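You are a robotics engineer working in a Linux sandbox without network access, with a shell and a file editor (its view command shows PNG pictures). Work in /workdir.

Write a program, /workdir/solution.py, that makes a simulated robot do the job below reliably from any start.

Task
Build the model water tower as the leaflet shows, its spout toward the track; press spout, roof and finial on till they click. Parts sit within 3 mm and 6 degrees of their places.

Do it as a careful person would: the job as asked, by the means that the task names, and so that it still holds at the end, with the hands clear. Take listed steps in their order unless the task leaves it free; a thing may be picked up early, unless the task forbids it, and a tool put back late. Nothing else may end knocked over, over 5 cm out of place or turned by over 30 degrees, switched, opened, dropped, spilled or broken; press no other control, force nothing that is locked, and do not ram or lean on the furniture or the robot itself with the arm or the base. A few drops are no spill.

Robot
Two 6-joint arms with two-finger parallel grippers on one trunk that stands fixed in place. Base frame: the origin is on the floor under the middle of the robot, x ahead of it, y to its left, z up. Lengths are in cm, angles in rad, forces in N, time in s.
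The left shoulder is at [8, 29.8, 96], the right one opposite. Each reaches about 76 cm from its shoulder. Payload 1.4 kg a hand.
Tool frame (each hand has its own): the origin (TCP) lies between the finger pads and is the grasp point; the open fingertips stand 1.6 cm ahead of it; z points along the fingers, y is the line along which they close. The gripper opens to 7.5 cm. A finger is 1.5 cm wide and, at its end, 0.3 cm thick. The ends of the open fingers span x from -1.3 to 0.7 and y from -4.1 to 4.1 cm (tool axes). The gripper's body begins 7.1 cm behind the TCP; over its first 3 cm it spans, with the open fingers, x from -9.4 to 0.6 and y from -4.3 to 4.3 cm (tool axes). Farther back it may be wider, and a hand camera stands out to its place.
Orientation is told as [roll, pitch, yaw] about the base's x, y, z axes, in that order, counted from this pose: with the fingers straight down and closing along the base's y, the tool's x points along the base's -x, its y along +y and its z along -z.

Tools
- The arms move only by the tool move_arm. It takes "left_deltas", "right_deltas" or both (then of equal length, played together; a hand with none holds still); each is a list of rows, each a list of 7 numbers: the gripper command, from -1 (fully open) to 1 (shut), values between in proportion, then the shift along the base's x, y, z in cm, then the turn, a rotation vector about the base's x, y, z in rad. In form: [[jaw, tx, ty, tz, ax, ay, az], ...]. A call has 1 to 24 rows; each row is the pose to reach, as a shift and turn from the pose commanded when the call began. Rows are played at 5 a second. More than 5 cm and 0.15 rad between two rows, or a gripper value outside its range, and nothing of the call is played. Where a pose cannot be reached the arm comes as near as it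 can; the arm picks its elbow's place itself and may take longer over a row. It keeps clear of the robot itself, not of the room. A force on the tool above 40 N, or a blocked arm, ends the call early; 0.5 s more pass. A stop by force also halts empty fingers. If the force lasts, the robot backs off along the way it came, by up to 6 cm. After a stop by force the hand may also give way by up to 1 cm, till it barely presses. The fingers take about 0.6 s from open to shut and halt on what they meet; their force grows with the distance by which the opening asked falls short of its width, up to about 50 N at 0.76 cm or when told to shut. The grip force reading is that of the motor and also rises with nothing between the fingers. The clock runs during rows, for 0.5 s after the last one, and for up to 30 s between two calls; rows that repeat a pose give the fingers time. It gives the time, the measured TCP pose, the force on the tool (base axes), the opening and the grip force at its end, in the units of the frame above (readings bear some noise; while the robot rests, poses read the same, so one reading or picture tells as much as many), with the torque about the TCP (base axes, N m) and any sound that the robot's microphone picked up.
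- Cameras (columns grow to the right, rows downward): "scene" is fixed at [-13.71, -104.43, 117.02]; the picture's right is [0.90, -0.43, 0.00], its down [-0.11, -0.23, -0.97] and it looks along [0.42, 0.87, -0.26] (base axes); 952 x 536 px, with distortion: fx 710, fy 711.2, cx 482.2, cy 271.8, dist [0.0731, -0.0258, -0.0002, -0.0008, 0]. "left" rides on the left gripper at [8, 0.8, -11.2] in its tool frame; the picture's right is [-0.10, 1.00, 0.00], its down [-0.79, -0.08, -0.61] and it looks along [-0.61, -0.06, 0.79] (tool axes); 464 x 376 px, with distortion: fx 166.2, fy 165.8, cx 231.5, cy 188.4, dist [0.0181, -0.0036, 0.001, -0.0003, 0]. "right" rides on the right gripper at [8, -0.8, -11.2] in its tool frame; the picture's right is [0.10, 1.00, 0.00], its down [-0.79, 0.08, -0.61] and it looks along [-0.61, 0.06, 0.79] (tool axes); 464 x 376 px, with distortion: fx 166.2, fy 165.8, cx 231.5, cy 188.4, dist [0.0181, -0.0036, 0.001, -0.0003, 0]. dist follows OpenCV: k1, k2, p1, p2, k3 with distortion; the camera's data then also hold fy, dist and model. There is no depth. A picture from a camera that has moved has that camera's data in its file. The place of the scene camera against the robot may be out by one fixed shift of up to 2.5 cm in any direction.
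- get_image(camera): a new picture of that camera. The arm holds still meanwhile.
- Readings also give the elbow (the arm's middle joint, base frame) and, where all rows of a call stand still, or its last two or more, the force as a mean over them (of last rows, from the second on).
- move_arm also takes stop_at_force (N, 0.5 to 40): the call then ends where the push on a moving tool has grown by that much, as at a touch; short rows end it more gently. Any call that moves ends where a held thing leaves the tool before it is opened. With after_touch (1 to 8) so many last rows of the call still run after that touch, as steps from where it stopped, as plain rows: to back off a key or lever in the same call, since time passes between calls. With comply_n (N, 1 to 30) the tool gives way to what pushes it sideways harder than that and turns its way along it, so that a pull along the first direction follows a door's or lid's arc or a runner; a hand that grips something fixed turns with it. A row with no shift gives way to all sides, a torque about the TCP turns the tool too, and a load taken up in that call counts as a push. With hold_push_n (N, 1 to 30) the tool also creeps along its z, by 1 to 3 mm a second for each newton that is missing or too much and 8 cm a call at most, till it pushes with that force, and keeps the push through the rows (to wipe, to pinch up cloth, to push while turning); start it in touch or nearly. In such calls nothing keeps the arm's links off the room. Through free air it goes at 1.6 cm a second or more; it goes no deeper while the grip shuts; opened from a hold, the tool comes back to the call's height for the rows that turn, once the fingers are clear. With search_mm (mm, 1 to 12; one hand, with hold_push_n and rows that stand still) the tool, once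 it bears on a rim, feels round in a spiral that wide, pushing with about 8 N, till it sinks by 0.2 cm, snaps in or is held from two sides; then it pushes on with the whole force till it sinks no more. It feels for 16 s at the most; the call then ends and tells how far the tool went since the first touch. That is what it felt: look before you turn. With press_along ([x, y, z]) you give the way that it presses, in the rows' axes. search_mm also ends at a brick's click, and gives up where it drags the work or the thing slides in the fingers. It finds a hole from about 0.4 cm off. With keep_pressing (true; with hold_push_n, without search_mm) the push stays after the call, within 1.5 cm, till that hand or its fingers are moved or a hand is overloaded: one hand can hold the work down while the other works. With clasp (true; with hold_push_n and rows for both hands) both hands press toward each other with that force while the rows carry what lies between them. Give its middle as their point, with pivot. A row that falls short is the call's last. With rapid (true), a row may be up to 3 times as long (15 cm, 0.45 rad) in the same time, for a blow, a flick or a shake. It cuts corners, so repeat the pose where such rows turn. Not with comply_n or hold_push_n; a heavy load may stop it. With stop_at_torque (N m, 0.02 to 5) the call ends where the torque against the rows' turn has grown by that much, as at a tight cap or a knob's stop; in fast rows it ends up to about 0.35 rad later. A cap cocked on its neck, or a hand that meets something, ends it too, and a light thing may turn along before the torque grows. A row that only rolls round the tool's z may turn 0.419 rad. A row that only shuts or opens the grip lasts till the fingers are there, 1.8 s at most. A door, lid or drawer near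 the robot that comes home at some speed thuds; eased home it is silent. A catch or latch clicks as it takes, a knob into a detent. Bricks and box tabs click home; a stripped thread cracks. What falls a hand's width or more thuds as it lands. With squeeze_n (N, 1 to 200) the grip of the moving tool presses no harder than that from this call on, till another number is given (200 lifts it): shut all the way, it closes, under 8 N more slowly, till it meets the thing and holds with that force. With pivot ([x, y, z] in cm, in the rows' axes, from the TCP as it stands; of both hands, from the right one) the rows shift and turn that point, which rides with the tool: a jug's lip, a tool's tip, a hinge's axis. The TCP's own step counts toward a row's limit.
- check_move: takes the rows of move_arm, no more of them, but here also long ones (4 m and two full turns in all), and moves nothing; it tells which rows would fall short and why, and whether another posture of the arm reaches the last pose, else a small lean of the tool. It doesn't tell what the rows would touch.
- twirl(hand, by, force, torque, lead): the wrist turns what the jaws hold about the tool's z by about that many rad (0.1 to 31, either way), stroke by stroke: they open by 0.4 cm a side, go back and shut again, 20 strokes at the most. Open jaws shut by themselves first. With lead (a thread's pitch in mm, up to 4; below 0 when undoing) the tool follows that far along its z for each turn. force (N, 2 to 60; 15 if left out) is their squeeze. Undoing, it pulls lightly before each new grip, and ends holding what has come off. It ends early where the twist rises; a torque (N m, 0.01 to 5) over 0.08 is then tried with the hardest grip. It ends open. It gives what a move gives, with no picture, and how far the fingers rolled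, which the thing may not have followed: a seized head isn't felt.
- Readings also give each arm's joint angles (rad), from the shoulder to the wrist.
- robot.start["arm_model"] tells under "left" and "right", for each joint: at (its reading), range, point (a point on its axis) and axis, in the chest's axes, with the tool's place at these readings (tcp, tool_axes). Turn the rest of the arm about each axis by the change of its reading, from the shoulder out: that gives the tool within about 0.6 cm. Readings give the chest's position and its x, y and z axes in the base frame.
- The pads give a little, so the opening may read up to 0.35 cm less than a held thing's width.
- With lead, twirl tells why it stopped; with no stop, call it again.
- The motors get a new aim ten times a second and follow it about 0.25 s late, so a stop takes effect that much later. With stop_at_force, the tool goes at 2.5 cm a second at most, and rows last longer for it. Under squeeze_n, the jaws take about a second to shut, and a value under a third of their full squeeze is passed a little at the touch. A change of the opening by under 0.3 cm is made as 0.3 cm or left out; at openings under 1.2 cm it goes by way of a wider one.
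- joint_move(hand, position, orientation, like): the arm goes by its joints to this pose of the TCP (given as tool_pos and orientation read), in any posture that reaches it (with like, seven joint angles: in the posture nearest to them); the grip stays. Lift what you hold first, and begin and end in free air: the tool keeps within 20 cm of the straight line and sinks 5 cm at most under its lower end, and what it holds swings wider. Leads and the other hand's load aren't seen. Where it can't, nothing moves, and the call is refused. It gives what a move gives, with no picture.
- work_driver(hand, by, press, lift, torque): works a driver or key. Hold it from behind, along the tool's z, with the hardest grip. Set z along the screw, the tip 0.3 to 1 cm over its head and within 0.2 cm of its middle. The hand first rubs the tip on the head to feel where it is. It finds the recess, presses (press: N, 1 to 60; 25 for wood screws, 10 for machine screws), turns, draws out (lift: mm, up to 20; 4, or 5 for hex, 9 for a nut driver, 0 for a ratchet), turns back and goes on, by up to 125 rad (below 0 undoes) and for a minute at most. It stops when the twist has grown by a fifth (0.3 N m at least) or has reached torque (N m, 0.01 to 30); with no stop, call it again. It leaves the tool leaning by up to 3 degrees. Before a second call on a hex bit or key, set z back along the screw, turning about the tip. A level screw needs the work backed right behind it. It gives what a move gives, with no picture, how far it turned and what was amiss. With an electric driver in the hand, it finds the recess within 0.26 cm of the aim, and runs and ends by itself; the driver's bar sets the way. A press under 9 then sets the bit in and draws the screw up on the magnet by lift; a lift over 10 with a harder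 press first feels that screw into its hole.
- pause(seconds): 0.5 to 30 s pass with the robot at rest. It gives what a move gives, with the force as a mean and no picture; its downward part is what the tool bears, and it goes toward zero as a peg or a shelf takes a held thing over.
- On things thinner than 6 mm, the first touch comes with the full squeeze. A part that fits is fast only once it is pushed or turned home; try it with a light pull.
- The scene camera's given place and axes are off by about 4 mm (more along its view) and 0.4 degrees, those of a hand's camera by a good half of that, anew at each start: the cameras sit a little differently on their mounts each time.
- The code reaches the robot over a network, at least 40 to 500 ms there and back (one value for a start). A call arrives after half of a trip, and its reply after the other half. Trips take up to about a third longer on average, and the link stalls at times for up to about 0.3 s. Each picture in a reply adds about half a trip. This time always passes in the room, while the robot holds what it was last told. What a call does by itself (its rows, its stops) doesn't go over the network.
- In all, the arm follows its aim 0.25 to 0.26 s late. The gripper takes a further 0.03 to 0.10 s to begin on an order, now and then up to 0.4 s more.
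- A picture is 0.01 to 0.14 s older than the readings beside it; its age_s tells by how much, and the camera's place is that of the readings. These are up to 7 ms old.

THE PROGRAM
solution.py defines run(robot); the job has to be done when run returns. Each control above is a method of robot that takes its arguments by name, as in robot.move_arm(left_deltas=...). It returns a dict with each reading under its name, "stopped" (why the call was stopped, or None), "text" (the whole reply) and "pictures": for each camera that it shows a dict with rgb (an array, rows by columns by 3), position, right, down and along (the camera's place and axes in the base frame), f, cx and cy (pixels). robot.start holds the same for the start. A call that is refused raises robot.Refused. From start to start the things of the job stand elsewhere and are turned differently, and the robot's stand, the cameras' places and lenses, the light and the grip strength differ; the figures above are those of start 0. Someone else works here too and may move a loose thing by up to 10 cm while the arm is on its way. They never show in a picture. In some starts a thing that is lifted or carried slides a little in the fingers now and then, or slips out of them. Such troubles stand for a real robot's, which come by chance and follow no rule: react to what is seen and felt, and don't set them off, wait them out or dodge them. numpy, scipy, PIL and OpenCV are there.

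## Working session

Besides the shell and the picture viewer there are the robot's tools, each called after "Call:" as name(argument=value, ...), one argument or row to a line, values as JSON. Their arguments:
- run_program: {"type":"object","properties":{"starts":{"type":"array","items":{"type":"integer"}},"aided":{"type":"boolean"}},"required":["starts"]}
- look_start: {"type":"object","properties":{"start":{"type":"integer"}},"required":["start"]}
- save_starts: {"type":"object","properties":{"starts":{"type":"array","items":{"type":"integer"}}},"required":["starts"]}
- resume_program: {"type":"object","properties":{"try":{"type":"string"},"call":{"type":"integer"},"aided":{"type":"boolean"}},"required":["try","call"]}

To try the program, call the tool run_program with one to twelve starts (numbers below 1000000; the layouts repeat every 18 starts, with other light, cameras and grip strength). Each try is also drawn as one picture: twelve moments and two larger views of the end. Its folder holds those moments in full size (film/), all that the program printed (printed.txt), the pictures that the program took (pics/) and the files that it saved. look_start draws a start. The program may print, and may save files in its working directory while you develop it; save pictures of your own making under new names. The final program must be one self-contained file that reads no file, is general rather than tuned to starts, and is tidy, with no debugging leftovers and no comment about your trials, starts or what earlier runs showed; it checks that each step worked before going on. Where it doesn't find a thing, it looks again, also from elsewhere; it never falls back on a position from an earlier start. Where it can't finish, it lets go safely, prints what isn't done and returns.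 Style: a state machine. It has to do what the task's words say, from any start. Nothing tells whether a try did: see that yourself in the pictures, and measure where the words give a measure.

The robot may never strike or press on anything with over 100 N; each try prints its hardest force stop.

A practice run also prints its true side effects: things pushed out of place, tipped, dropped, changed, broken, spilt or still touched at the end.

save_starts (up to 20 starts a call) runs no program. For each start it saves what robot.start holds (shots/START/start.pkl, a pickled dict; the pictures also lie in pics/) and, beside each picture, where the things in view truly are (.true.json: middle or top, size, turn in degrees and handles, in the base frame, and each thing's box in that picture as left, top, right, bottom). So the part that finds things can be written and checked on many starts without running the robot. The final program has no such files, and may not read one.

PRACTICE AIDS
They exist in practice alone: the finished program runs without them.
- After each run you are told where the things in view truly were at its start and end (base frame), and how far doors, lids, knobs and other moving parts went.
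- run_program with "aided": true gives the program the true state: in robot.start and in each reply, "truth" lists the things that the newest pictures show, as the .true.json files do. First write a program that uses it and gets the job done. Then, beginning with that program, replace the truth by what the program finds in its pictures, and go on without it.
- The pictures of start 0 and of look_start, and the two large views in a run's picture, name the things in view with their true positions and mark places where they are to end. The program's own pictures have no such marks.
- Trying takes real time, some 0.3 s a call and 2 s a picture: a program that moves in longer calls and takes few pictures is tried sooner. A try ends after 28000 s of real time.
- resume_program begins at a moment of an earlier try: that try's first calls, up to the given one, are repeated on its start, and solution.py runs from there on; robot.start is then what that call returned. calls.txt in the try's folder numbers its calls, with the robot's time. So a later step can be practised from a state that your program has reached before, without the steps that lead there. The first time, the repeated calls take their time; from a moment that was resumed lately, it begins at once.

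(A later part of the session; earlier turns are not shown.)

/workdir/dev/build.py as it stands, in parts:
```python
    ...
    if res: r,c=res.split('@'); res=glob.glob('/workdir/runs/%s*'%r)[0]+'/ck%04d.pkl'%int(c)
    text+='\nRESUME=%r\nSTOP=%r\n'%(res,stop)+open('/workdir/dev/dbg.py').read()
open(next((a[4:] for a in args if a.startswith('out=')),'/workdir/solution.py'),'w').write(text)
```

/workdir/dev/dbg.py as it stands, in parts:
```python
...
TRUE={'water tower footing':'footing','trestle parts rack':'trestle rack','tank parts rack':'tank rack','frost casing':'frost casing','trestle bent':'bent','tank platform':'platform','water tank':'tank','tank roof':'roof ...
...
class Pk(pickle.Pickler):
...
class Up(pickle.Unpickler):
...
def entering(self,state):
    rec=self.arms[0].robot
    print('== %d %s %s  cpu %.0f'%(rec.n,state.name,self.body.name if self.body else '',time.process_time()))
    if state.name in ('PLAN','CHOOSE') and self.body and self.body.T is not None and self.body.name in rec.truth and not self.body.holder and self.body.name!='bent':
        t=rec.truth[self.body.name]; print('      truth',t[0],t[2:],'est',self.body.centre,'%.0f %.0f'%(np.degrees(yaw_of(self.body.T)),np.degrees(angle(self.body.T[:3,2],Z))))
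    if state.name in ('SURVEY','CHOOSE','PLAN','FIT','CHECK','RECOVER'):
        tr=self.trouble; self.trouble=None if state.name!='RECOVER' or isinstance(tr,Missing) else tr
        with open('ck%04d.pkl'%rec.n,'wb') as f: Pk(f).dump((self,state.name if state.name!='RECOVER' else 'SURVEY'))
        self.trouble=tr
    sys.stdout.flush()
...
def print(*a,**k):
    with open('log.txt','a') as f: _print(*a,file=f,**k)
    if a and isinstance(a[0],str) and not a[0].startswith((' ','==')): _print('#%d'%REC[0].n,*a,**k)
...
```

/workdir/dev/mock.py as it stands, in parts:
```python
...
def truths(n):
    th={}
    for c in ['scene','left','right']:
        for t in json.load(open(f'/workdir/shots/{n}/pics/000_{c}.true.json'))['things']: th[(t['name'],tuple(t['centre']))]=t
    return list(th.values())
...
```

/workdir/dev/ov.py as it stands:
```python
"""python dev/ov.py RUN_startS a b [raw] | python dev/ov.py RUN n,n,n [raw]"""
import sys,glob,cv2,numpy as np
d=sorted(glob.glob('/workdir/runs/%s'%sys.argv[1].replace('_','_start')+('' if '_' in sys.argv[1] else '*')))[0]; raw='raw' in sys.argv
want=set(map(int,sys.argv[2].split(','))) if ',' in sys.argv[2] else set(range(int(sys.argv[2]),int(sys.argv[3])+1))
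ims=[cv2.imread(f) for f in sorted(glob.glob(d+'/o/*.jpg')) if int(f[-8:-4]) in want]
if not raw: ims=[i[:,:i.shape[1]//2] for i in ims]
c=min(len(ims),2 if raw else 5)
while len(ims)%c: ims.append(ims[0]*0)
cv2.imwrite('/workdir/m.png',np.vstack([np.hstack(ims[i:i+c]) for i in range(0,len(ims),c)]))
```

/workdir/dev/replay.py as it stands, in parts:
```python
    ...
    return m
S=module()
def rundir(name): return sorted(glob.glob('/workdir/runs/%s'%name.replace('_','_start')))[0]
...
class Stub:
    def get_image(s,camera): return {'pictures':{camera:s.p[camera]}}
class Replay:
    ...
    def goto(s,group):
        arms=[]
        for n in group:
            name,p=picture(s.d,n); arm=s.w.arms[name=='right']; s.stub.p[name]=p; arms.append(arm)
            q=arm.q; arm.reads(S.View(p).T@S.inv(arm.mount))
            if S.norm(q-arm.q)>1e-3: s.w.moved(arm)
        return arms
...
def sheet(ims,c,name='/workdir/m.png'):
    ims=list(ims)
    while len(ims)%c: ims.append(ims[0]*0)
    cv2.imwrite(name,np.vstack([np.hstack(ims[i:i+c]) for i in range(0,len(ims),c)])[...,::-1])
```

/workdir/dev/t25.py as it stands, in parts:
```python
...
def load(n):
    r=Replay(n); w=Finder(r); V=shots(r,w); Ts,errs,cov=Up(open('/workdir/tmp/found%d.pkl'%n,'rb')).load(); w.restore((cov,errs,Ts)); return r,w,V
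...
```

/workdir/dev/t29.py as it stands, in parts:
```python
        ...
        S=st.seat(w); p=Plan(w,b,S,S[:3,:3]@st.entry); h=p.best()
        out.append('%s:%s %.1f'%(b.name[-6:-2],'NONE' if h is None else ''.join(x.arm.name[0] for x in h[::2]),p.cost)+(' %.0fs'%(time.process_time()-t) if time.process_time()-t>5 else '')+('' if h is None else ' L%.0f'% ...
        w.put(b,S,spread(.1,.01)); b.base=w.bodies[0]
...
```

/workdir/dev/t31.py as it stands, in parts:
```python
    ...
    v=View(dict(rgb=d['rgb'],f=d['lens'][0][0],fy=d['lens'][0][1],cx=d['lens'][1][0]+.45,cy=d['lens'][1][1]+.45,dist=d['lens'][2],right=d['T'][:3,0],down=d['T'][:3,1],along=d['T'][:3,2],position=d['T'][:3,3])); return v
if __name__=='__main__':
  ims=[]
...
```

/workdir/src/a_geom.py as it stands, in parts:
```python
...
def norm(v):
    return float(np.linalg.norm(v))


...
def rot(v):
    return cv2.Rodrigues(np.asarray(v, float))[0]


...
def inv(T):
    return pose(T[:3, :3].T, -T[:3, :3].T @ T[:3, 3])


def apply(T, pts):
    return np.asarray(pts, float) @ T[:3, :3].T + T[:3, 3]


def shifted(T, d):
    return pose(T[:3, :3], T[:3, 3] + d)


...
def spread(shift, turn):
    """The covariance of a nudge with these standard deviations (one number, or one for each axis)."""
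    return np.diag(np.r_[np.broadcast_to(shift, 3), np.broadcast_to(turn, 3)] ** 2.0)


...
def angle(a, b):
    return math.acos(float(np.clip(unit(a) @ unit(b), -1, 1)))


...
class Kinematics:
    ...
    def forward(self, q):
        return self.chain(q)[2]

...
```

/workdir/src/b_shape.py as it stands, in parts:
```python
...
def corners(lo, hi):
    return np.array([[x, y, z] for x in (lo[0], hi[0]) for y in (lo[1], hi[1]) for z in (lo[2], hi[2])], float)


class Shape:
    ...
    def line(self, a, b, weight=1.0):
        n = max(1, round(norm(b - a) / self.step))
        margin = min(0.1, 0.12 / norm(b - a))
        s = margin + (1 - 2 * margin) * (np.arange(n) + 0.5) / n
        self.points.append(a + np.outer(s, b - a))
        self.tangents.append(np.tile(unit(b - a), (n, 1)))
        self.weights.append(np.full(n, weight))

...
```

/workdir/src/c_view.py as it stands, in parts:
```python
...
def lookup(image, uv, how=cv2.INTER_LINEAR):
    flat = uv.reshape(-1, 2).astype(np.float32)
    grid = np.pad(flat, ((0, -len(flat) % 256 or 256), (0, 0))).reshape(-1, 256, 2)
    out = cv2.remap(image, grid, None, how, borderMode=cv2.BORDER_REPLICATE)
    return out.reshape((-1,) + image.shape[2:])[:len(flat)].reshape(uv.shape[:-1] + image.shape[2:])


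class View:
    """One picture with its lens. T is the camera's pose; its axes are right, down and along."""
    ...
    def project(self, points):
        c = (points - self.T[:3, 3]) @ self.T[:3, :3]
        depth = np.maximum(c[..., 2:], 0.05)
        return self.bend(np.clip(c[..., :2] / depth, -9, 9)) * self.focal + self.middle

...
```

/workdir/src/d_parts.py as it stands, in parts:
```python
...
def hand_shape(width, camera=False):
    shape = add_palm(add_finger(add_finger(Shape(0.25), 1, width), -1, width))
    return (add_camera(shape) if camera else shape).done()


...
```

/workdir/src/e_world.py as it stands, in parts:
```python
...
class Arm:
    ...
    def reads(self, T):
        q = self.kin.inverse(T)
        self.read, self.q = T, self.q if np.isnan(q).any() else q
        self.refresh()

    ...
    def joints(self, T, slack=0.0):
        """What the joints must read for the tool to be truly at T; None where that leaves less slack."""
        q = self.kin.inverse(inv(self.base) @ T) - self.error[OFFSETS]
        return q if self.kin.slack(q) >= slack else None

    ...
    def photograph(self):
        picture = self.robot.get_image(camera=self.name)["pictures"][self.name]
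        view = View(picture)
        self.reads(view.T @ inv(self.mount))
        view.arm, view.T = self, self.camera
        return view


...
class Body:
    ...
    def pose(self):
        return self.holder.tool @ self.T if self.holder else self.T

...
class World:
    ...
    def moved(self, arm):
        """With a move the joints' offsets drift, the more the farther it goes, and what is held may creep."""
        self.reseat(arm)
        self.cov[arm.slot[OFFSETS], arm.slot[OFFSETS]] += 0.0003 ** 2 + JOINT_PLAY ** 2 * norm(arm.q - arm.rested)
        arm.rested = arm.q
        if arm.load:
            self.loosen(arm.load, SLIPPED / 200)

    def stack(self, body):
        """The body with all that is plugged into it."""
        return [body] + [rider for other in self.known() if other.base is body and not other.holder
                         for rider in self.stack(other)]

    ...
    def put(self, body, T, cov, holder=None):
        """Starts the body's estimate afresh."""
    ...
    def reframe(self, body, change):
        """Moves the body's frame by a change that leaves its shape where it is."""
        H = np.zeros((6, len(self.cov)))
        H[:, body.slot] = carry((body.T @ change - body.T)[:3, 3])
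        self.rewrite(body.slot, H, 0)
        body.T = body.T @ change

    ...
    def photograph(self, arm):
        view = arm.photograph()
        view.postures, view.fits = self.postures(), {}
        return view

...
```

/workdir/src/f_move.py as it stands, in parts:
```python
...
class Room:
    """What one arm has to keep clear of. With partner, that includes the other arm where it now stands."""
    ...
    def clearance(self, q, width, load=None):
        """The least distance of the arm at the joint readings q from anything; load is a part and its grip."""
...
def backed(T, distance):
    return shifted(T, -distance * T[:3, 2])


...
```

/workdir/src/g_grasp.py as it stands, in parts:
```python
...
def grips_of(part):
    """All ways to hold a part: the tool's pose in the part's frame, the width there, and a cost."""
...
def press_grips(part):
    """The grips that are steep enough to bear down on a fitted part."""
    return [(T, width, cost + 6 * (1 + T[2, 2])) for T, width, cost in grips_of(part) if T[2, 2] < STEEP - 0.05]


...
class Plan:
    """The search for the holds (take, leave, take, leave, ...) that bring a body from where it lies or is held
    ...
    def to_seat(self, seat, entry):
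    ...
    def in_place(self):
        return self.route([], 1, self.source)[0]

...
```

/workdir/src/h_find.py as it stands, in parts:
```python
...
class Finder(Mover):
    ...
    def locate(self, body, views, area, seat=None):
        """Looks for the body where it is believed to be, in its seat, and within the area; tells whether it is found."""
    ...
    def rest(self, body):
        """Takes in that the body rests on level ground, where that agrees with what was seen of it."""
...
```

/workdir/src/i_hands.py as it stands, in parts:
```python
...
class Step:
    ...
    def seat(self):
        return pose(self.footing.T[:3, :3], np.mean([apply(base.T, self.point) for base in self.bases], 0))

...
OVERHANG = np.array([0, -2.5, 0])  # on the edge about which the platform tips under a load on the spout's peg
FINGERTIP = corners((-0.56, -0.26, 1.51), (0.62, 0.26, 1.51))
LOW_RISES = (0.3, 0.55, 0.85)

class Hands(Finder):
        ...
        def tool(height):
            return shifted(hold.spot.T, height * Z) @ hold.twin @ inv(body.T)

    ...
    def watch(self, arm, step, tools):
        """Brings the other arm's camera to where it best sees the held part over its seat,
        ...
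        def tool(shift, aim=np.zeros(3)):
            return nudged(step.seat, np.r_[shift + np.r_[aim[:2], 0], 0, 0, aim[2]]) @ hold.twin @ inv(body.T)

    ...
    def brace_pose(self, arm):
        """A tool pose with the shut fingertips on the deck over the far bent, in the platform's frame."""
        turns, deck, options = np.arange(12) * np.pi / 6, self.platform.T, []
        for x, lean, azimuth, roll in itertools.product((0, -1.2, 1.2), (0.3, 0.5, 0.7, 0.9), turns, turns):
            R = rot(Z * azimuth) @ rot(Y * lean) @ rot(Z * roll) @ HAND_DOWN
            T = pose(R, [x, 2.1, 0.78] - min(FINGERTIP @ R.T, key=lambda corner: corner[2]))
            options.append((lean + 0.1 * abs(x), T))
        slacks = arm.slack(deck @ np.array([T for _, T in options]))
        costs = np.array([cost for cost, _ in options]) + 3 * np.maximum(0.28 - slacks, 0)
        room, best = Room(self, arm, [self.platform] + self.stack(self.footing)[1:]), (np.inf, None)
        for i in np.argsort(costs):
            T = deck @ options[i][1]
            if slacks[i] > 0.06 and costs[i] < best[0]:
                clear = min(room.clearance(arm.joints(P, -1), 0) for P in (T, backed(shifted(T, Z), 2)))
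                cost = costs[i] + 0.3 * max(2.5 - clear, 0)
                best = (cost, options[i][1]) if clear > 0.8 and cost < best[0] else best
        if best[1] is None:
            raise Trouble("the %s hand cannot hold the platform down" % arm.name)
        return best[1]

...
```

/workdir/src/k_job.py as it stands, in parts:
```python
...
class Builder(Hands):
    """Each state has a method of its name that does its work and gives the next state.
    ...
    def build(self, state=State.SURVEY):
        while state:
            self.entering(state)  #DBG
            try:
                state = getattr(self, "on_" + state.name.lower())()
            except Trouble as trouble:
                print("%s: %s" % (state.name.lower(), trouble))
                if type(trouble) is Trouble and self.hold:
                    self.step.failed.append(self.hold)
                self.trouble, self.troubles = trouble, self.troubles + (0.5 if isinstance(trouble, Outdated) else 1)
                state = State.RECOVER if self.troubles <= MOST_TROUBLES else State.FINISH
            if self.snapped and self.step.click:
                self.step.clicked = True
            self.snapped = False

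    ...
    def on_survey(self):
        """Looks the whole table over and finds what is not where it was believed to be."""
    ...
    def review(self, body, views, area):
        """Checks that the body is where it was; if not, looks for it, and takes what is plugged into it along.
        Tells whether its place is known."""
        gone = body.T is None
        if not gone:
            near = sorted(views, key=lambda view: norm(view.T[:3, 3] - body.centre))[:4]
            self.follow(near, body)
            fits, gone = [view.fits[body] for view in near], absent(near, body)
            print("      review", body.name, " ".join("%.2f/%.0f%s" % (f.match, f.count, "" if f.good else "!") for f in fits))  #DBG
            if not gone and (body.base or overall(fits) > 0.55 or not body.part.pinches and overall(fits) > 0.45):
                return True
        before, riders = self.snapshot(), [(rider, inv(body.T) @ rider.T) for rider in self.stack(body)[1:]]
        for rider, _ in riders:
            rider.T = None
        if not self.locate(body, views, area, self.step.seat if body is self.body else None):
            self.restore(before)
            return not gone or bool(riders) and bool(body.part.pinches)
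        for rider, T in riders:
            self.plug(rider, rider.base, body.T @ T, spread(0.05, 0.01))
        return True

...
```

```bash
cd /workdir; python - <<'E'
def sub(f,a,b):
    s=open(f).read(); assert s.count(a)==1,(f,a,s.count(a)); open(f,'w').write(s.replace(a,b))
f='src/k_job.py'
sub(f,'''        if not self.locate(body, views, area, self.step.seat if body is self.body else None):
''','''        due = body is self.body and all(base.T is not None for base in self.step.bases)
        if not self.locate(body, views, area, self.step.seat if due else None):
''')
sub(f,'if self.snapped and self.step.click:','if self.snapped and self.step and self.step.click:')
f='src/i_hands.py'
sub(f,'''            T = pose(R, [x, 2.1, 0.78] - min(FINGERTIP @ R.T, key=lambda corner: corner[2]))
            options.append((lean + 0.1 * abs(x), T))
''','''            points = hand_shape(0.0, True).vertices @ R.T
            tip = points[points[:, 2].argmin()]
            away = np.linalg.norm(points - tip, axis=1)
            if norm(tip) < 2 and (points[:, 2] - tip[2] > 0.45 * away)[away > 2].all():
                options.append((lean + 0.1 * abs(x), pose(R, [x, 2.1, 0.78] - tip)))
''')
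sub(f,'FINGERTIP = corners((-0.56, -0.26, 1.51), (0.62, 0.26, 1.51))\n','')
sub(f,'Room(self, arm, [self.platform] + self.stack(self.footing)[1:])','Room(self, arm, self.stack(self.footing)[1:])')
sub('dev/dbg.py',"('SURVEY','CHOOSE','PLAN','FIT','CHECK','RECOVER')","('SURVEY','CHOOSE','PLAN','FIT','PRESS','RELEASE','CHECK','RECOVER')")
import pickle
d=pickle.load(open('runs/018_start9/survey.pkl','rb')); print(type(d), len(d))
for x in (d if not isinstance(d,dict) else d.items()): print(type(x), str(x)[:300])
E
ls runs/018_start9/pics | head -40; cat runs/018_start9/calls.txt; ls runs | grep -E "^01[78]"
```

```text
<class 'dict'> 2
<class 'tuple'> ('start', {'stopped': None, 'text': 'time_s: 0.0\nleft_tool_pos: [29.32, 15.97, 98.38]\nleft_orientation: [-0.004, 0.0, -0.002]\nleft_force: [-1.3, 0.3, -0.7]\nleft_wrist_torque: [-0.02, 0.03, 0.0]\nleft_grip_width: 7.49\nleft_grasp_force: 0.0\nleft_joint angles: [0.466, 0.145, 0.0, 1.656, 1.339, 1.
<class 'tuple'> ('shots', [{'hand': 'left', 'picture': {'position': array([ 27.01,  32.26, 101.07]), 'right': array([0.0498, 0.9988, 0.0029]), 'down': array([ 0.7883, -0.0411,  0.614 ]), 'along': array([ 0.6133, -0.0283, -0.7893]), 'f': 166.2, 'cx': 231.5, 'cy': 188.4, 'fy': 165.8, 'dist': array([ 0.0181, -0.0036, 
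000_left.json
000_left.png
000_right.json
000_right.png
000_scene.json
000_scene.png
002_left.json
002_left.png
004_left.json
004_left.png
007_left.json
007_left.png
009_left.json
009_left.png
013_right.json
013_right.png
015_right.json
015_right.png
017_right.json
017_right.png
020_right.json
020_right.png
1 2.1 s move_arm
2 2.4 s get_image
3 4.1 s move_arm
4 4.4 s get_image
5 6.9 s move_arm
6 7.1 s get_image
7 8.9 s move_arm
8 9.1 s get_image
9 11.9 s move_arm
10 14.3 s move_arm
11 14.5 s get_image
12 16.2 s move_arm
13 16.5 s get_image
14 19.0 s move_arm
15 19.3 s get_image
16 21.0 s move_arm
17 21.3 s get_image
017_start0
017_start1
017_start2
017_start3
017_start4
017_start5
017_start6
017_start7
017_start8
018_start10
018_start11
018_start12
018_start13
018_start14
018_start15
018_start16
018_start17
018_start9
```

```bash
cd /workdir; cat > dev/u1.py <<'E'
"""offline survey of the 18 layouts: python u1.py n n n"""
from replay import *
import pickle,time
def stored(n):
    d=pickle.load(open(glob.glob('/workdir/runs/01[78]_start%d'%n)[0]+'/survey.pkl','rb')); return d
def truths(n):
    th={}
    for c in ['scene','left','right']:
        for t in json.load(open(f'/workdir/shots/{n}/pics/000_{c}.true.json'))['things']: th[(t['name'],tuple(t['centre']))]=t
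    return list(th.values())
def survey(n,quiet=True):
    d=stored(n); stub=Stub(); stub.start=d['start']; stub.p=dict(d['start']['pictures'])
    w=S.Builder(stub)
    def overview(shaken):
        vs=[]
        for s in d['shots']:
            arm=w.arms[s['hand']=='right']; stub.p[arm.name]=s['picture']
            other=w.other(arm)
            if arm.name=='right' and not any(v.arm is arm for v in vs): other.reads(S.pose(S.HAND_DOWN,[29,31,100])); w.moved(other)
            arm.reads(S.View(s['picture']).T@S.inv(arm.mount)); w.moved(arm); vs.append(w.photograph(arm))
        w.views=vs
        return vs
    w.overview=overview
    if quiet: S.print=lambda *a,**k:None
    st=w.on_survey(); S.print=print
    return w,st
def report(w,n):
    th=truths(n); out=[]
    f=[t for t in th if 'footing' in t['name']]; e0=w.footing.centre-f[0]['centre'] if f else 0
    for b in w.bodies:
        ts=[t for t in th if S.TRUE[t['name']]==b.name]
        if b.T is None: out.append(b.name+' LOST'); continue
        if not ts or b is w.leaflet: continue
        t=min(ts,key=lambda t:S.norm(b.centre-t['centre'])); e=S.norm(b.centre-t['centre']-e0); dt=abs(np.degrees(S.angle(b.T[:3,2],S.Z))-t['tilt'])
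        if b.part is S.CASING: dt=min(dt,abs(180-dt))
        if e>0.7 or dt>15 or (b.part in (S.BENT,S.LADDER) and not b.base): out.append('%s e%.1f t%.0f'%(b.name,e,dt))
    return out
if __name__=='__main__':
  for n in map(int,[a for a in sys.argv[1:] if a!='v']):
    t=time.process_time(); w,st=survey(n,'v' not in sys.argv)
    print(n,st.name,'%.0fs'%(time.process_time()-t),report(w,n),flush=True)
    w.views=None; del w.overview
    for a in w.arms: a.robot=None
    S.Pk(open('/workdir/tmp/sv%d.pkl'%n,'wb')).dump(w)
E
cd dev; export OMP_NUM_THREADS=1; timeout 500 python u1.py v 2 2>&1 | tail -50
```

```text
      review ladder 0.42/114 0.00/0! 0.00/0! 0.47/29
      review bent 0.66/84 0.67/56 0.69/64 0.69/97
      review bent 0.00/0! 0.00/0! 0.67/57 0.69/55
      found 103 platform [40.895 22.648 74.348] [-0.002 -0.002  1.   ] 0.67/87 0.55/99 0.53/70
      found 88 platform [40.949 22.67  73.398] [-0.019 -0.009 -1.   ] 0.61/63 0.55/77 0.51/55
      found 197 tank [53.011 18.031 75.153] [ 0.011 -0.     1.   ] 0.75/104 0.74/87 0.78/62
      found 133 tank [53.071 18.044 74.974] [-0.005  0.    -1.   ] 0.63/56 0.67/63 0.78/49
      found 90 roof [39.676  5.488 74.11 ] [-0.058 -0.182  0.982] 0.68/69 0.60/42 0.53/56
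      found 82 roof [39.726  5.681 72.844] [ 0.053  0.179 -0.982] 0.56/80 0.51/47 0.42/64
      found 60 spout [47.144 21.479 73.222] [-0.965  0.261  0.036] 0.64/58 0.64/49 0.80/30
      found 30 spout [47.757 22.875 74.704] [ 0.961 -0.275 -0.036] 0.48/56 0.46/42 0.48/30
      found 35 frost casing [ 37.683 -33.912  76.303] [-0.001 -0.036  0.999] 0.59/38 0.63/33 0.00/0!
      found 9 frost casing [ 51.094 -41.13   76.173] [-0.045  0.031 -0.998] 0.61/27 0.60/10 0.00/0!
      found 18 finial [54.389 24.582 72.81 ] [-0.611 -0.791  0.038] 0.54/15 0.69/20 0.56/10
      found 8 finial [54.594 25.004 73.016] [ 0.909  0.398 -0.122] 0.49/15 0.37/18! 0.51/10
2 CHOOSE 58s []
```

```bash
cd /workdir/dev; export OMP_NUM_THREADS=1; (python u1.py v 0 1 3 4 5 6 7 8 > ../tmp/a.txt 2>&1 &) ; (python u1.py v 9 10 11 12 13 14 15 16 17 > ../tmp/b.txt 2>&1 &); cd ..; python dev/ov.py 020_13 585,594,614,625 raw
```

```text
(no output)
```

View /workdir/m.png

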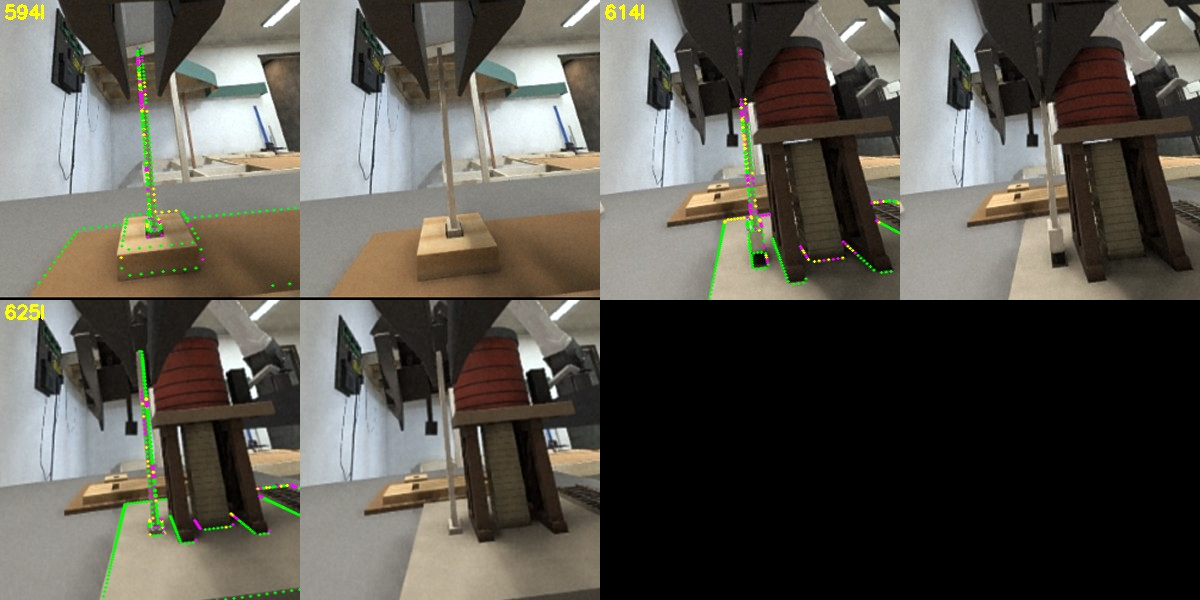

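```bash
cd /workdir/dev; cat > u2.py <<'E'
from replay import *
r=Replay('020_13',585); w=r.w; lad=w.bodies[-1]; ims=[]
d=r.d
for n in (580,585):
    v=w.photograph(r.goto([n])[0]); print(v.arm.name, S.apply(S.inv(lad.T),v.T[:3,3]))
    x,z=np.meshgrid(np.arange(-2,2,.015),np.arange(14,-0.5,-.015))
    for y in (-0.15,0.15):
        uv=v.project(S.apply(lad.T,np.dstack([x,x*0+y,z])))
        im=S.lookup(v.rgb,uv,cv2.INTER_CUBIC).clip(0,255).astype(np.uint8)
        for k in range(14): cv2.line(im,(0,int((14-k)/.015)),(15,int((14-k)/.015)),(255,0,0)); cv2.putText(im,str(k),(16,int((14-k)/.015)),0,.4,(255,0,0))
        ims.append(im)
sheet(ims,4)
E
python u2.py
```

```text
right [ -0.517 -12.066  17.468]
right [11.045  3.539 17.556]
```

View /workdir/m.png

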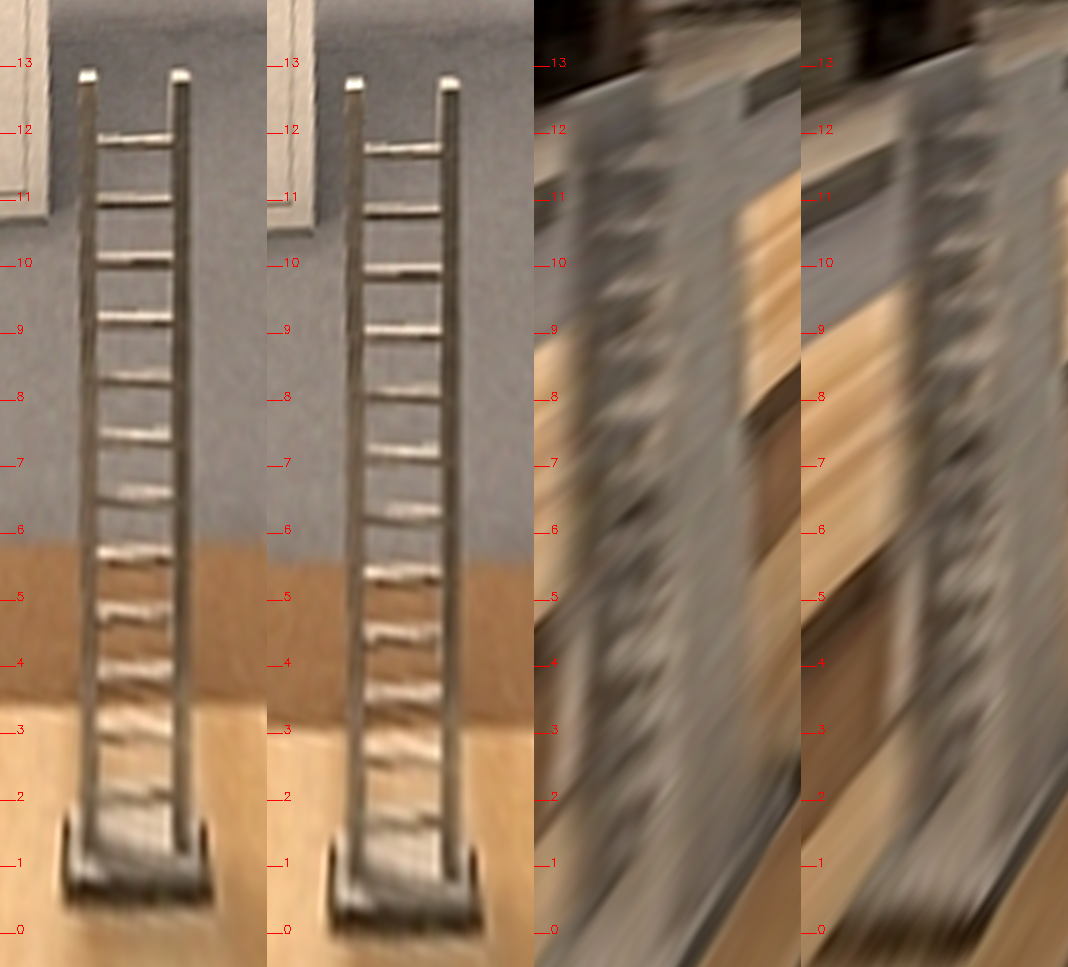

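```bash
cd /workdir/dev; cat > u3.py <<'E'
"""offline planning on the surveyed layouts"""
from replay import *
import time
from numpy import degrees
def load(n): return S.Up(open('/workdir/tmp/sv%d.pkl'%n,'rb')).load()
def stand(w,arm,T,width):
    arm.reads(arm.kin.forward(arm.joints(T,-1))); arm.width=width
def home(w):
    for a in w.arms: stand(w,a,S.pose(S.HAND_DOWN,[29,31*a.side,100]),7.5)
if __name__=='__main__':
  for n in map(int,sys.argv[1:]):
    w=load(n); out=[]; used=[]
    for st in w.steps:
        home(w)
        b=next(b for b in w.parts if b.part is st.part and b not in used); used.append(b); t=time.process_time()
        if b.T is None: out.append(b.name+' LOST'); w.put(b,st.seat,S.spread(.1,.01)); b.base=st.base; continue
        if b.part is S.CASING and b.T[2,2]<-.5: w.reframe(b,S.pose(S.rot(np.pi*S.X),6.9*S.Z))
        if not b.base: w.rest(b)
        p=S.Plan(w,b,[],S.grips_of(b.part)); h=p.to_seat(st.seat,st.entry); t=time.process_time()-t
        s='%s:%s %.1f'%(b.name[-6:-2],'NONE' if h is None else ''.join(x.arm.name[0] for x in h[::2]),p.cost)+(' %.0fs'%t if t>8 else '')
        w.put(b,st.seat,S.spread(.1,.01)); b.base=st.base
        if h:
            hold=h[-1]; s+=' L%.0f'%degrees(S.angle(hold.tool[:3,2],-S.Z))
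            arm=hold.arm; T=S.shifted(hold.tool,(st.mouth+.3)*S.Z); stand(w,arm,T,hold.width); w.put(b,S.inv(hold.twin@hold.grip),S.spread(.1,.01),arm)
            got=[]; w.travel=lambda a,T,o=None: got.append((a,T)); t=time.process_time()
            w.watch(arm,st,[T,S.backed(hold.tool,3.5)]); eye=(got[0][1]@got[0][0].mount)[:3,3]-st.seat[:3,3]
            s+=' w%.0f/%.0f'%(S.norm(eye),time.process_time()-t)
            w.put(b,st.seat,S.spread(.1,.01)); b.base=st.base
            if st.click:
                if hold.tool[2,2]>S.STEEP:
                    g=S.Plan(w,b,[],S.press_grips(b.part)).in_place(); hold=g and g[0]
                    s+=' P'+('NONE' if not g else hold.arm.name[0]+'%.0f'%degrees(S.angle(hold.tool[:3,2],-S.Z)))
                if b.part is S.SPOUT and hold:
                    stand(w,hold.arm,hold.tool,hold.width); o=w.other(hold.arm)
                    try:
                        B=w.platform.T@w.brace_pose(o); s+=' B%.0f/%.1f'%(degrees(S.angle(B[:3,2],-S.Z)),S.Room(w,o,w.stack(w.footing)[1:]).clearance(o.joints(B),0))
                    except S.Trouble: s+=' B NONE'
        out.append(s)
    print(n,' | '.join(out),flush=True)
E
sed -i 's/^S=module()/S=module(); np.set_printoptions(precision=3,suppress=True,linewidth=200)/' replay.py; sleep 420; grep -E "^[0-9]" ../tmp/a.txt ../tmp/b.txt
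```

```text
../tmp/a.txt:0 CHOOSE 73s []
../tmp/a.txt:1 CHOOSE 65s []
../tmp/a.txt:3 CHOOSE 58s []
../tmp/a.txt:4 CHOOSE 62s []
../tmp/a.txt:5 CHOOSE 60s []
../tmp/a.txt:6 CHOOSE 55s []
../tmp/a.txt:7 CHOOSE 70s []
../tmp/b.txt:9 CHOOSE 70s []
../tmp/b.txt:10 CHOOSE 67s []
../tmp/b.txt:11 CHOOSE 58s []
../tmp/b.txt:12 CHOOSE 66s []
../tmp/b.txt:13 CHOOSE 58s []
../tmp/b.txt:14 CHOOSE 58s []
../tmp/b.txt:15 CHOOSE 68s ['frost casing e0.9 t1']
```

```bash
cd /workdir/dev; export OMP_NUM_THREADS=1; sleep 100; grep -E "^[0-9]" ../tmp/a.txt ../tmp/b.txt | grep -v '\[\]'; grep -h "review ladder" ../tmp/a.txt ../tmp/b.txt; (python u3.py 0 1 2 3 4 5 6 7 8 > ../tmp/c.txt 2>&1 &) ; (python u3.py 9 10 11 12 13 14 15 16 17 > ../tmp/d.txt 2>&1 &); sleep 240; cat ../tmp/c.txt ../tmp/d.txt
```

```text
../tmp/b.txt:15 CHOOSE 68s ['frost casing e0.9 t1']
../tmp/b.txt:16 CHOOSE 58s ['spout e25.9 t1']
      review ladder 0.56/115 0.70/92 0.61/73 0.00/0!
      review ladder 0.66/61 0.59/129 0.63/5! 0.51/99
      review ladder 0.65/114 0.54/68 0.00/0! 0.40/81!
      review ladder 0.53/130 0.47/10 0.00/0! 0.81/4!
      review ladder 0.51/114 0.42/114 0.41/52 0.46/119
      review ladder 0.39/60! 0.48/131 0.43/102 0.55/8
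      review ladder 0.54/107 0.00/0! 0.54/56 0.46/131
      review ladder 0.36/107! 0.00/0! 0.34/64! 0.38/135!
      review ladder 0.51/102 0.00/0! 0.49/42 0.47/123
      review ladder 0.35/94! 0.54/85 0.37/31! 0.41/125
      review ladder 0.48/106 0.38/155! 0.30/38! 0.34/111!
      review ladder 0.56/102 0.31/37! 0.00/0! 0.44/29
      review ladder 0.48/111 0.46/160 0.31/42! 0.38/112!
      review ladder 0.57/110 0.00/0! 0.55/54 0.47/134
      review ladder 0.43/86 0.60/44 0.45/12 0.45/98
      review ladder 0.47/117 0.48/10 0.34/39! 0.41/117
      rest frost casing [ 0.     0.     0.068 -0.006  0.007  0.   ] 0.5825401129966501
      rest platform [-0.     0.002 -0.107 -0.191 -0.033 -0.   ] 115.15999337824059
      rest spout [-0.    -0.002  0.016  0.043 -0.009  0.   ] 4.073889149035816
      rest tank [ 0.     0.     0.067  0.004 -0.013  0.   ] 0.9612936796997834
      rest roof [-0.    -0.     0.133 -0.007  0.002  0.   ] 1.1161674056556248
      rest finial [-0.005 -0.     0.085  0.005 -0.13   0.   ] 2.1254290689020903
0 casi:r 2.1 L66 w25/0 | be:l 0.5 L36 w25/0 | be:l 0.2 L24 w32/0 | atfo:l 2.0 L12 w25/1 | spo:lr 14.2 27s L72 w16/1 Pl12 B NONE | ta:l 0.2 L24 w20/0 | ro:l 0.4 L24 w25/0 | fini:l 7.1 L66 w16/0 Pl24 | ladd:l 8.3 9s L72 w25/0
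      rest frost casing [-0.     0.     0.076  0.005  0.002 -0.   ] 0.5200165310928478
      rest platform [ 0.     0.006 -0.035  0.281 -0.     0.   ] 299.7043068237563
      rest spout [-0.001 -0.003 -0.069  0.054 -0.015 -0.   ] 4.207998738166675
      rest tank [ 0.     0.     0.15   0.017 -0.035  0.   ] 7.139532060481373
      rest roof [ 0.    -0.     0.114 -0.    -0.002  0.   ] 0.9246883101325603
      rest finial [ 0.     0.     0.063 -0.045  0.048  0.   ] 0.1809800801014898
1 casi:r 0.1 L18 w25/1 | be:r 0.2 L24 w33/1 | be:r 0.1 L12 w25/1 | atfo:l 3.8 L0 w25/1 | spo:l 8.4 L66 w17/0 Pl12 B NONE | ta:l 0.1 L18 w21/1 | ro:l 0.6 L0 w16/0 | fini:l 7.8 L72 w16/0 Pl12 | ladd:r 1.5 L48 w25/1
      rest frost casing [-0.    -0.    -0.256 -0.036  0.001  0.   ] 6.490603392023569
      rest platform [ 0.     0.     0.069 -0.002  0.002 -0.   ] 0.4437493004270917
      rest spout [-0.     0.    -0.048 -0.027 -0.031 -0.   ] 2.591556878410739
      rest tank [ 0.    -0.    -0.076 -0.    -0.011  0.   ] 1.0819027615986798
      rest roof [-0.001 -0.004  0.269 -0.183  0.058 -0.   ] 126.1339966847678
      rest finial [-0.002  0.001 -0.17  -0.026 -0.096 -0.   ] 1.886212388436125
2 casi:r 0.0 L0 w25/1 | be:r 0.0 L0 w25/1 | be:r 0.0 L0 w25/1 | atfo:l 4.8 L12 w25/1 | spo:lr 14.2 20s L78 w16/0 Pr0 B NONE | ta:l 0.2 L24 w21/1 | ro:r 0.6 L6 w20/0 | fini:l 7.2 L72 w16/0 Pr6 | ladd:r 0.7 L6 w33/0
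      rest frost casing [ 0.     0.    -0.234  0.003 -0.011  0.   ] 2.9620777786362313
      rest platform [ 0.    -0.     0.538  0.067  0.311 -0.   ] 362.15210258724466
      rest spout [ 0.    -0.     0.181 -0.011 -0.     0.   ] 1.6832941766486513
      rest tank [ 0.    -0.     0.018 -0.002 -0.009  0.   ] 0.3989791896005578
      rest roof [ 0.011 -0.002  0.184 -0.055 -0.264 -0.   ] 277.648111834527
      rest finial [ 0.001  0.002  0.137 -0.097  0.05   0.   ] 1.7967296395103556
3 casi:r 0.0 L0 w25/1 | be:r 0.0 L6 w25/1 | be:r 0.0 L0 w25/1 | atfo:l 4.7 L24 w16/1 | spo:ll 13.4 25s L66 w16/0 Pr6 B NONE | ta:l 0.1 L18 w21/1 | ro:l 0.7 L18 w25/1 | fini:l 7.4 L72 w16/0 Pr12 | ladd:r 1.6 L42 w25/1
      rest frost casing [-0.     0.    -0.053  0.009  0.01   0.   ] 0.7833139985444169
      rest platform [-0.007 -0.016 -0.057  0.216 -0.095  0.   ] 213.8405276308471
      rest spout [-0.    -0.     0.008  0.016 -0.016  0.   ] 0.7738080992893688
      rest tank [ 0.     0.001  0.293  0.112 -0.017  0.   ] 60.16941245306733
      rest roof [-0.001 -0.007  0.103 -0.224  0.025 -0.   ] 123.43059003485159
      rest finial [-0.     0.    -0.03  -0.001 -0.025  0.   ] 0.5324083435846121
4 casi:r 0.0 L6 w32/1 | be:r 0.0 L0 w32/1 | be:r 0.0 L0 w32/1 | atfo:l 1.6 L18 w20/1 | spo:lrr 19.4 15s L24 w16/0 B NONE | ta:l 0.0 L12 w21/1 | ro:l 0.6 L24 w21/1 | fini:l 3.1 L66 w16/0 Pr0 | ladd:r 0.3 L6 w33/0
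      rest frost casing [-0.    -0.     0.077 -0.004  0.009 -0.   ] 0.6190930656931839
      rest platform [ 0.    -0.     0.171 -0.005 -0.01  -0.   ] 2.694712213955494
      rest spout [ 0.    -0.     0.041 -0.009 -0.    -0.   ] 0.21921483606439385
      rest tank [ 0.     0.     0.147  0.003 -0.018 -0.   ] 2.6850684537268417
      rest roof [ 0.    -0.006  0.28  -0.217 -0.004  0.   ] 135.44843511564116
      rest finial [ 0.002  0.003 -0.033 -0.071  0.05  -0.   ] 2.6414130630576684
5 casi:rr 8.1 L66 w26/0 | be:l 0.6 L42 w26/0 | be:l 0.2 L24 w26/1 | atfo:l 1.7 L12 w16/1 | spo:l 6.8 L78 w25/0 Pl12 B NONE | ta:l 0.1 L18 w20/0 | ro:l 0.7 L18 w20/0 | fini:l 7.2 L90 w16/0 Pl18 | ladd:r 1.5 L48 w25/0
      rest frost casing [ 0.    -0.     0.036 -0.003 -0.003  0.   ] 0.16212634954147978
      rest platform [ 0.002  0.    -0.024 -0.007  0.102 -0.   ] 35.14213957904146
      rest spout [-0.001  0.    -0.031 -0.026 -0.086  0.   ] 10.286779573633547
      rest tank [ 0.001  0.006  0.25   0.194 -0.018  0.   ] 145.3057736406958
      rest roof [ 0.005  0.     0.286  0.005 -0.209 -0.   ] 161.81126494826685
      rest finial [-0.    -0.    -0.02  -0.015  0.018 -0.   ] 0.3721254789964194
6 casi:r 0.3 L30 w26/1 | be:r 0.2 L24 w26/1 | be:l 0.3 L30 w26/0 | atfo:l 2.2 L6 w32/1 | spo:lll 20.5 20s L18 w21/1 B NONE | ta:l 0.0 L6 w21/0 | ro:l 0.6 L12 w25/0 | fini:l 6.6 L66 w16/0 Pl12 | ladd:rl 8.0 L6 w26/0
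      rest frost casing [ 0.     0.     0.01   0.006 -0.003  0.   ] 0.14811786023881932
      rest platform [ 0.001 -0.002 -0.187  0.198  0.13  -0.   ] 211.8886474383409
      rest spout [-0.    -0.     0.127  0.006 -0.021 -0.   ] 1.6517812591688277
      rest tank [ 0.008  0.     0.196  0.007 -0.215  0.   ] 185.2697614992507
      rest roof [ 0.     0.     0.124  0.016 -0.015 -0.   ] 3.0850348766043814
      rest finial [ 0.     0.    -0.009 -0.021  0.008  0.   ] 0.004806427599534212
9 casi:r 1.0 L36 w26/0 | be:r 0.5 L36 w25/1 | be:r 0.1 L18 w25/1 | atfo:l 4.2 L24 w32/1 | spo:l 6.7 L66 w20/1 Pl24 B NONE | ta:l 0.1 L24 w25/1 | ro:l 1.2 L24 w20/1 | fini:r 3.4 L84 w16/0 Pl24 | ladd:r 1.5 L48 w25/1
      rest frost casing [-0.     0.    -0.017  0.006  0.001 -0.   ] 0.13650020000432506
      rest platform [-0.012 -0.001 -0.22  -0.014  0.197 -0.   ] 149.98146859659585
      rest spout [-0.001 -0.001  0.019  0.032 -0.03   0.   ] 4.167888664846012
      rest tank [ 0.     0.     0.096  0.008 -0.024 -0.   ] 3.214210320764062
      rest roof [ 0.    -0.006 -0.248 -0.218 -0.008 -0.   ] 177.91861616860695
      rest finial [ 0.    -0.001  0.084  0.044  0.013  0.   ] 1.7687634543466955
10 casi:r 0.2 L24 w32/1 | be:r 0.1 L18 w32/1 | be:r 0.3 L30 w26/1 | atfo:l 4.7 L12 w16/1 | spo:lrrr 30.5 22s L18 w17/0 B NONE | ta:l 0.2 L24 w25/1 | ro:l 0.9 L24 w21/0 | fini:l 5.4 L84 w16/0 Pl24 | ladd:rl 12.0 12s L78 w32/0
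      rest frost casing [ 0.    -0.     0.031 -0.003 -0.002  0.   ] 0.12526284947830202
      rest platform [ 0.001 -0.     0.151 -0.07  -0.153 -0.   ] 107.20396092263968
      rest spout [ 0.012 -0.128  0.013  0.354  0.034  0.   ] 370.88378475048125
      rest tank [ 0.     0.     0.018  0.005 -0.01   0.   ] 0.4694906988520707
      rest roof [-0.     0.     0.043  0.004  0.    -0.   ] 0.2128400092888479
      rest finial [ 0.    -0.     0.     0.021  0.027 -0.   ] 0.3190885786360411
11 casi:r 0.1 L12 w25/1 | be:r 0.0 L6 w33/1 | be:l 0.1 L18 w26/1 | atfo:l 3.1 L6 w32/1 | spo:lll 20.5 15s L18 w21/1 B NONE | ta:l 0.0 L0 w32/1 | ro:l 0.6 L0 w32/1 | fini:l 6.0 L72 w16/0 Pl0 | ladd:l 4.5 L72 w33/0
      rest frost casing [-0.     0.    -0.186  0.007  0.012  0.   ] 2.508621350071466
      rest platform [ 0.008 -0.012 -0.267  0.177  0.118  0.   ] 169.79508510254826
      rest spout [ 0.001  0.001  0.143 -0.035  0.014 -0.   ] 4.3247488608704066
      rest tank [ 0.    -0.     0.045 -0.001 -0.019  0.   ] 1.6391354929402882
      rest roof [ 0.    -0.     0.068 -0.008 -0.002  0.   ] 0.5539478479945174
      rest finial [-0.    -0.003 -0.055  0.126 -0.001  0.   ] 2.3976261379311494
12 casi:r 0.3 L30 w21/0 | be:r 0.1 L18 w32/1 | be:r 0.3 L30 w25/0 | atfo:l 5.7 L30 w20/1 | spo:lr 14.0 28s L66 w17/0 Pr18 B NONE | ta:l 0.5 L36 w21/1 | ro:l 0.8 L36 w21/0 | fini:l 7.3 L66 w16/0 Pr30 | ladd:l 8.3 L90 w33/0
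      rest frost casing [-0.     0.     0.077  0.021  0.022 -0.   ] 3.5979010700186462
      rest platform [-0.    -0.     0.031  0.015 -0.002 -0.   ] 0.9444747280072568
      rest spout [-0.    -0.002  0.073  0.093 -0.022 -0.   ] 11.803124044749218
      rest tank [ 0.003  0.    -0.167  0.022 -0.153 -0.   ] 91.18543946774922
      rest roof [ 0.006  0.001  0.276  0.021 -0.211  0.   ] 162.72226560621576
      rest finial [-0.003 -0.006  0.339 -0.234  0.111 -0.   ] 30.629229111657693
13 casi:r 0.1 L12 w25/1 | be:r 0.1 L12 w25/1 | be:l 0.2 L24 w25/0 | atfo:l 2.6 L0 w25/1 | spo:lr 14.1 21s L66 w17/0 Pl0 B NONE | ta:l 0.1 L18 w21/1 | ro:l 0.7 L18 w20/1 | fini:l 0.9 L12 w25/0 | ladd:l 8.0 L60 w20/0
      rest frost casing [-0.001  0.009 -0.15   0.072  0.009  0.   ] 17.392860588563128
      rest platform [-0.002 -0.     0.007 -0.001  0.122  0.   ] 46.458279779269176
      rest spout [-0.005  0.029 -0.048  0.294  0.053  0.   ] 157.3451372243313
      rest tank [ 0.005  0.001 -0.247  0.041 -0.173  0.   ] 136.08901857496946
      rest roof [ 0.    -0.     0.1   -0.005 -0.001 -0.   ] 0.9677460564168101
      rest finial [ 0.     0.001 -0.205 -0.038  0.007 -0.   ] 2.074648508868411
14 casi:r 3.0 L72 w26/0 | be:r 0.2 L24 w25/1 | be:l 0.7 L30 w32/1 | atfo:l 2.5 L0 w32/1 | spo:lll 23.9 25s L12 w16/0 B NONE | ta:l 0.1 L18 w20/0 | ro:l 1.0 L18 w25/0 | fini:r 3.6 L90 w16/0 Pl18 | ladd:l 7.1 L78 w25/0
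      rest frost casing [-0.     0.     0.148  0.013  0.012 -0.   ] 2.4663805614501
      rest platform [-0.    -0.     0.102  0.004 -0.002  0.   ] 0.8087267222347105
      rest spout [ 0.001  0.    -0.107 -0.001  0.023 -0.   ] 2.0625189903396386
      rest tank [ 0.     0.     0.228  0.011 -0.03   0.   ] 7.460550312853821
      rest roof [ 0.    -0.004  0.291 -0.184 -0.019  0.   ] 111.54647554540162
      rest finial [ 0.001  0.    -0.065 -0.004  0.032  0.   ] 1.0287399146736633
15 casi:rl 4.8 L36 w25/0 | be:r 0.6 L42 w26/0 | be:r 2.0 L48 w20/0 | atfo:l 5.6 L36 w20/1 | spo:rr 16.0 10s L42 w20/0 Pr30 B NONE | ta:l 0.5 L36 w21/0 | ro:l 1.0 L36 w21/0 | fini:l 3.4 L90 w16/0 PNONE | ladd:rr 10.8 L84 w25/0
      rest frost casing [-0.    -0.     0.005 -0.014  0.055 -0.   ] 11.972263391125985
      rest platform [-0.019  0.003 -0.407  0.041  0.221 -0.   ] 193.3698361637052
      rest spout [-0.     0.     0.154 -0.037 -0.192  0.   ] 85.89649241488577
      rest tank [ 0.     0.     0.009  0.005 -0.003 -0.   ] 0.16155778585695474
      rest roof [ 0.    -0.     0.208 -0.046 -0.055  0.   ] 18.452854762369896
      rest finial [-0.     0.001 -0.121  0.08   0.062  0.   ] 0.657582474405895
16 casi:rr 6.6 L66 w26/1 | be:r 0.0 L6 w33/1 | be:l 0.0 L12 w32/1 | atfo:l 1.9 L30 w16/1 | spo:NONE inf | ta:l 0.0 L0 w25/1 | ro:l 1.0 L6 w25/1 | fini:lr 15.7 9s L90 w16/0 Pl0 | ladd:r 2.6 L18 w21/1
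```

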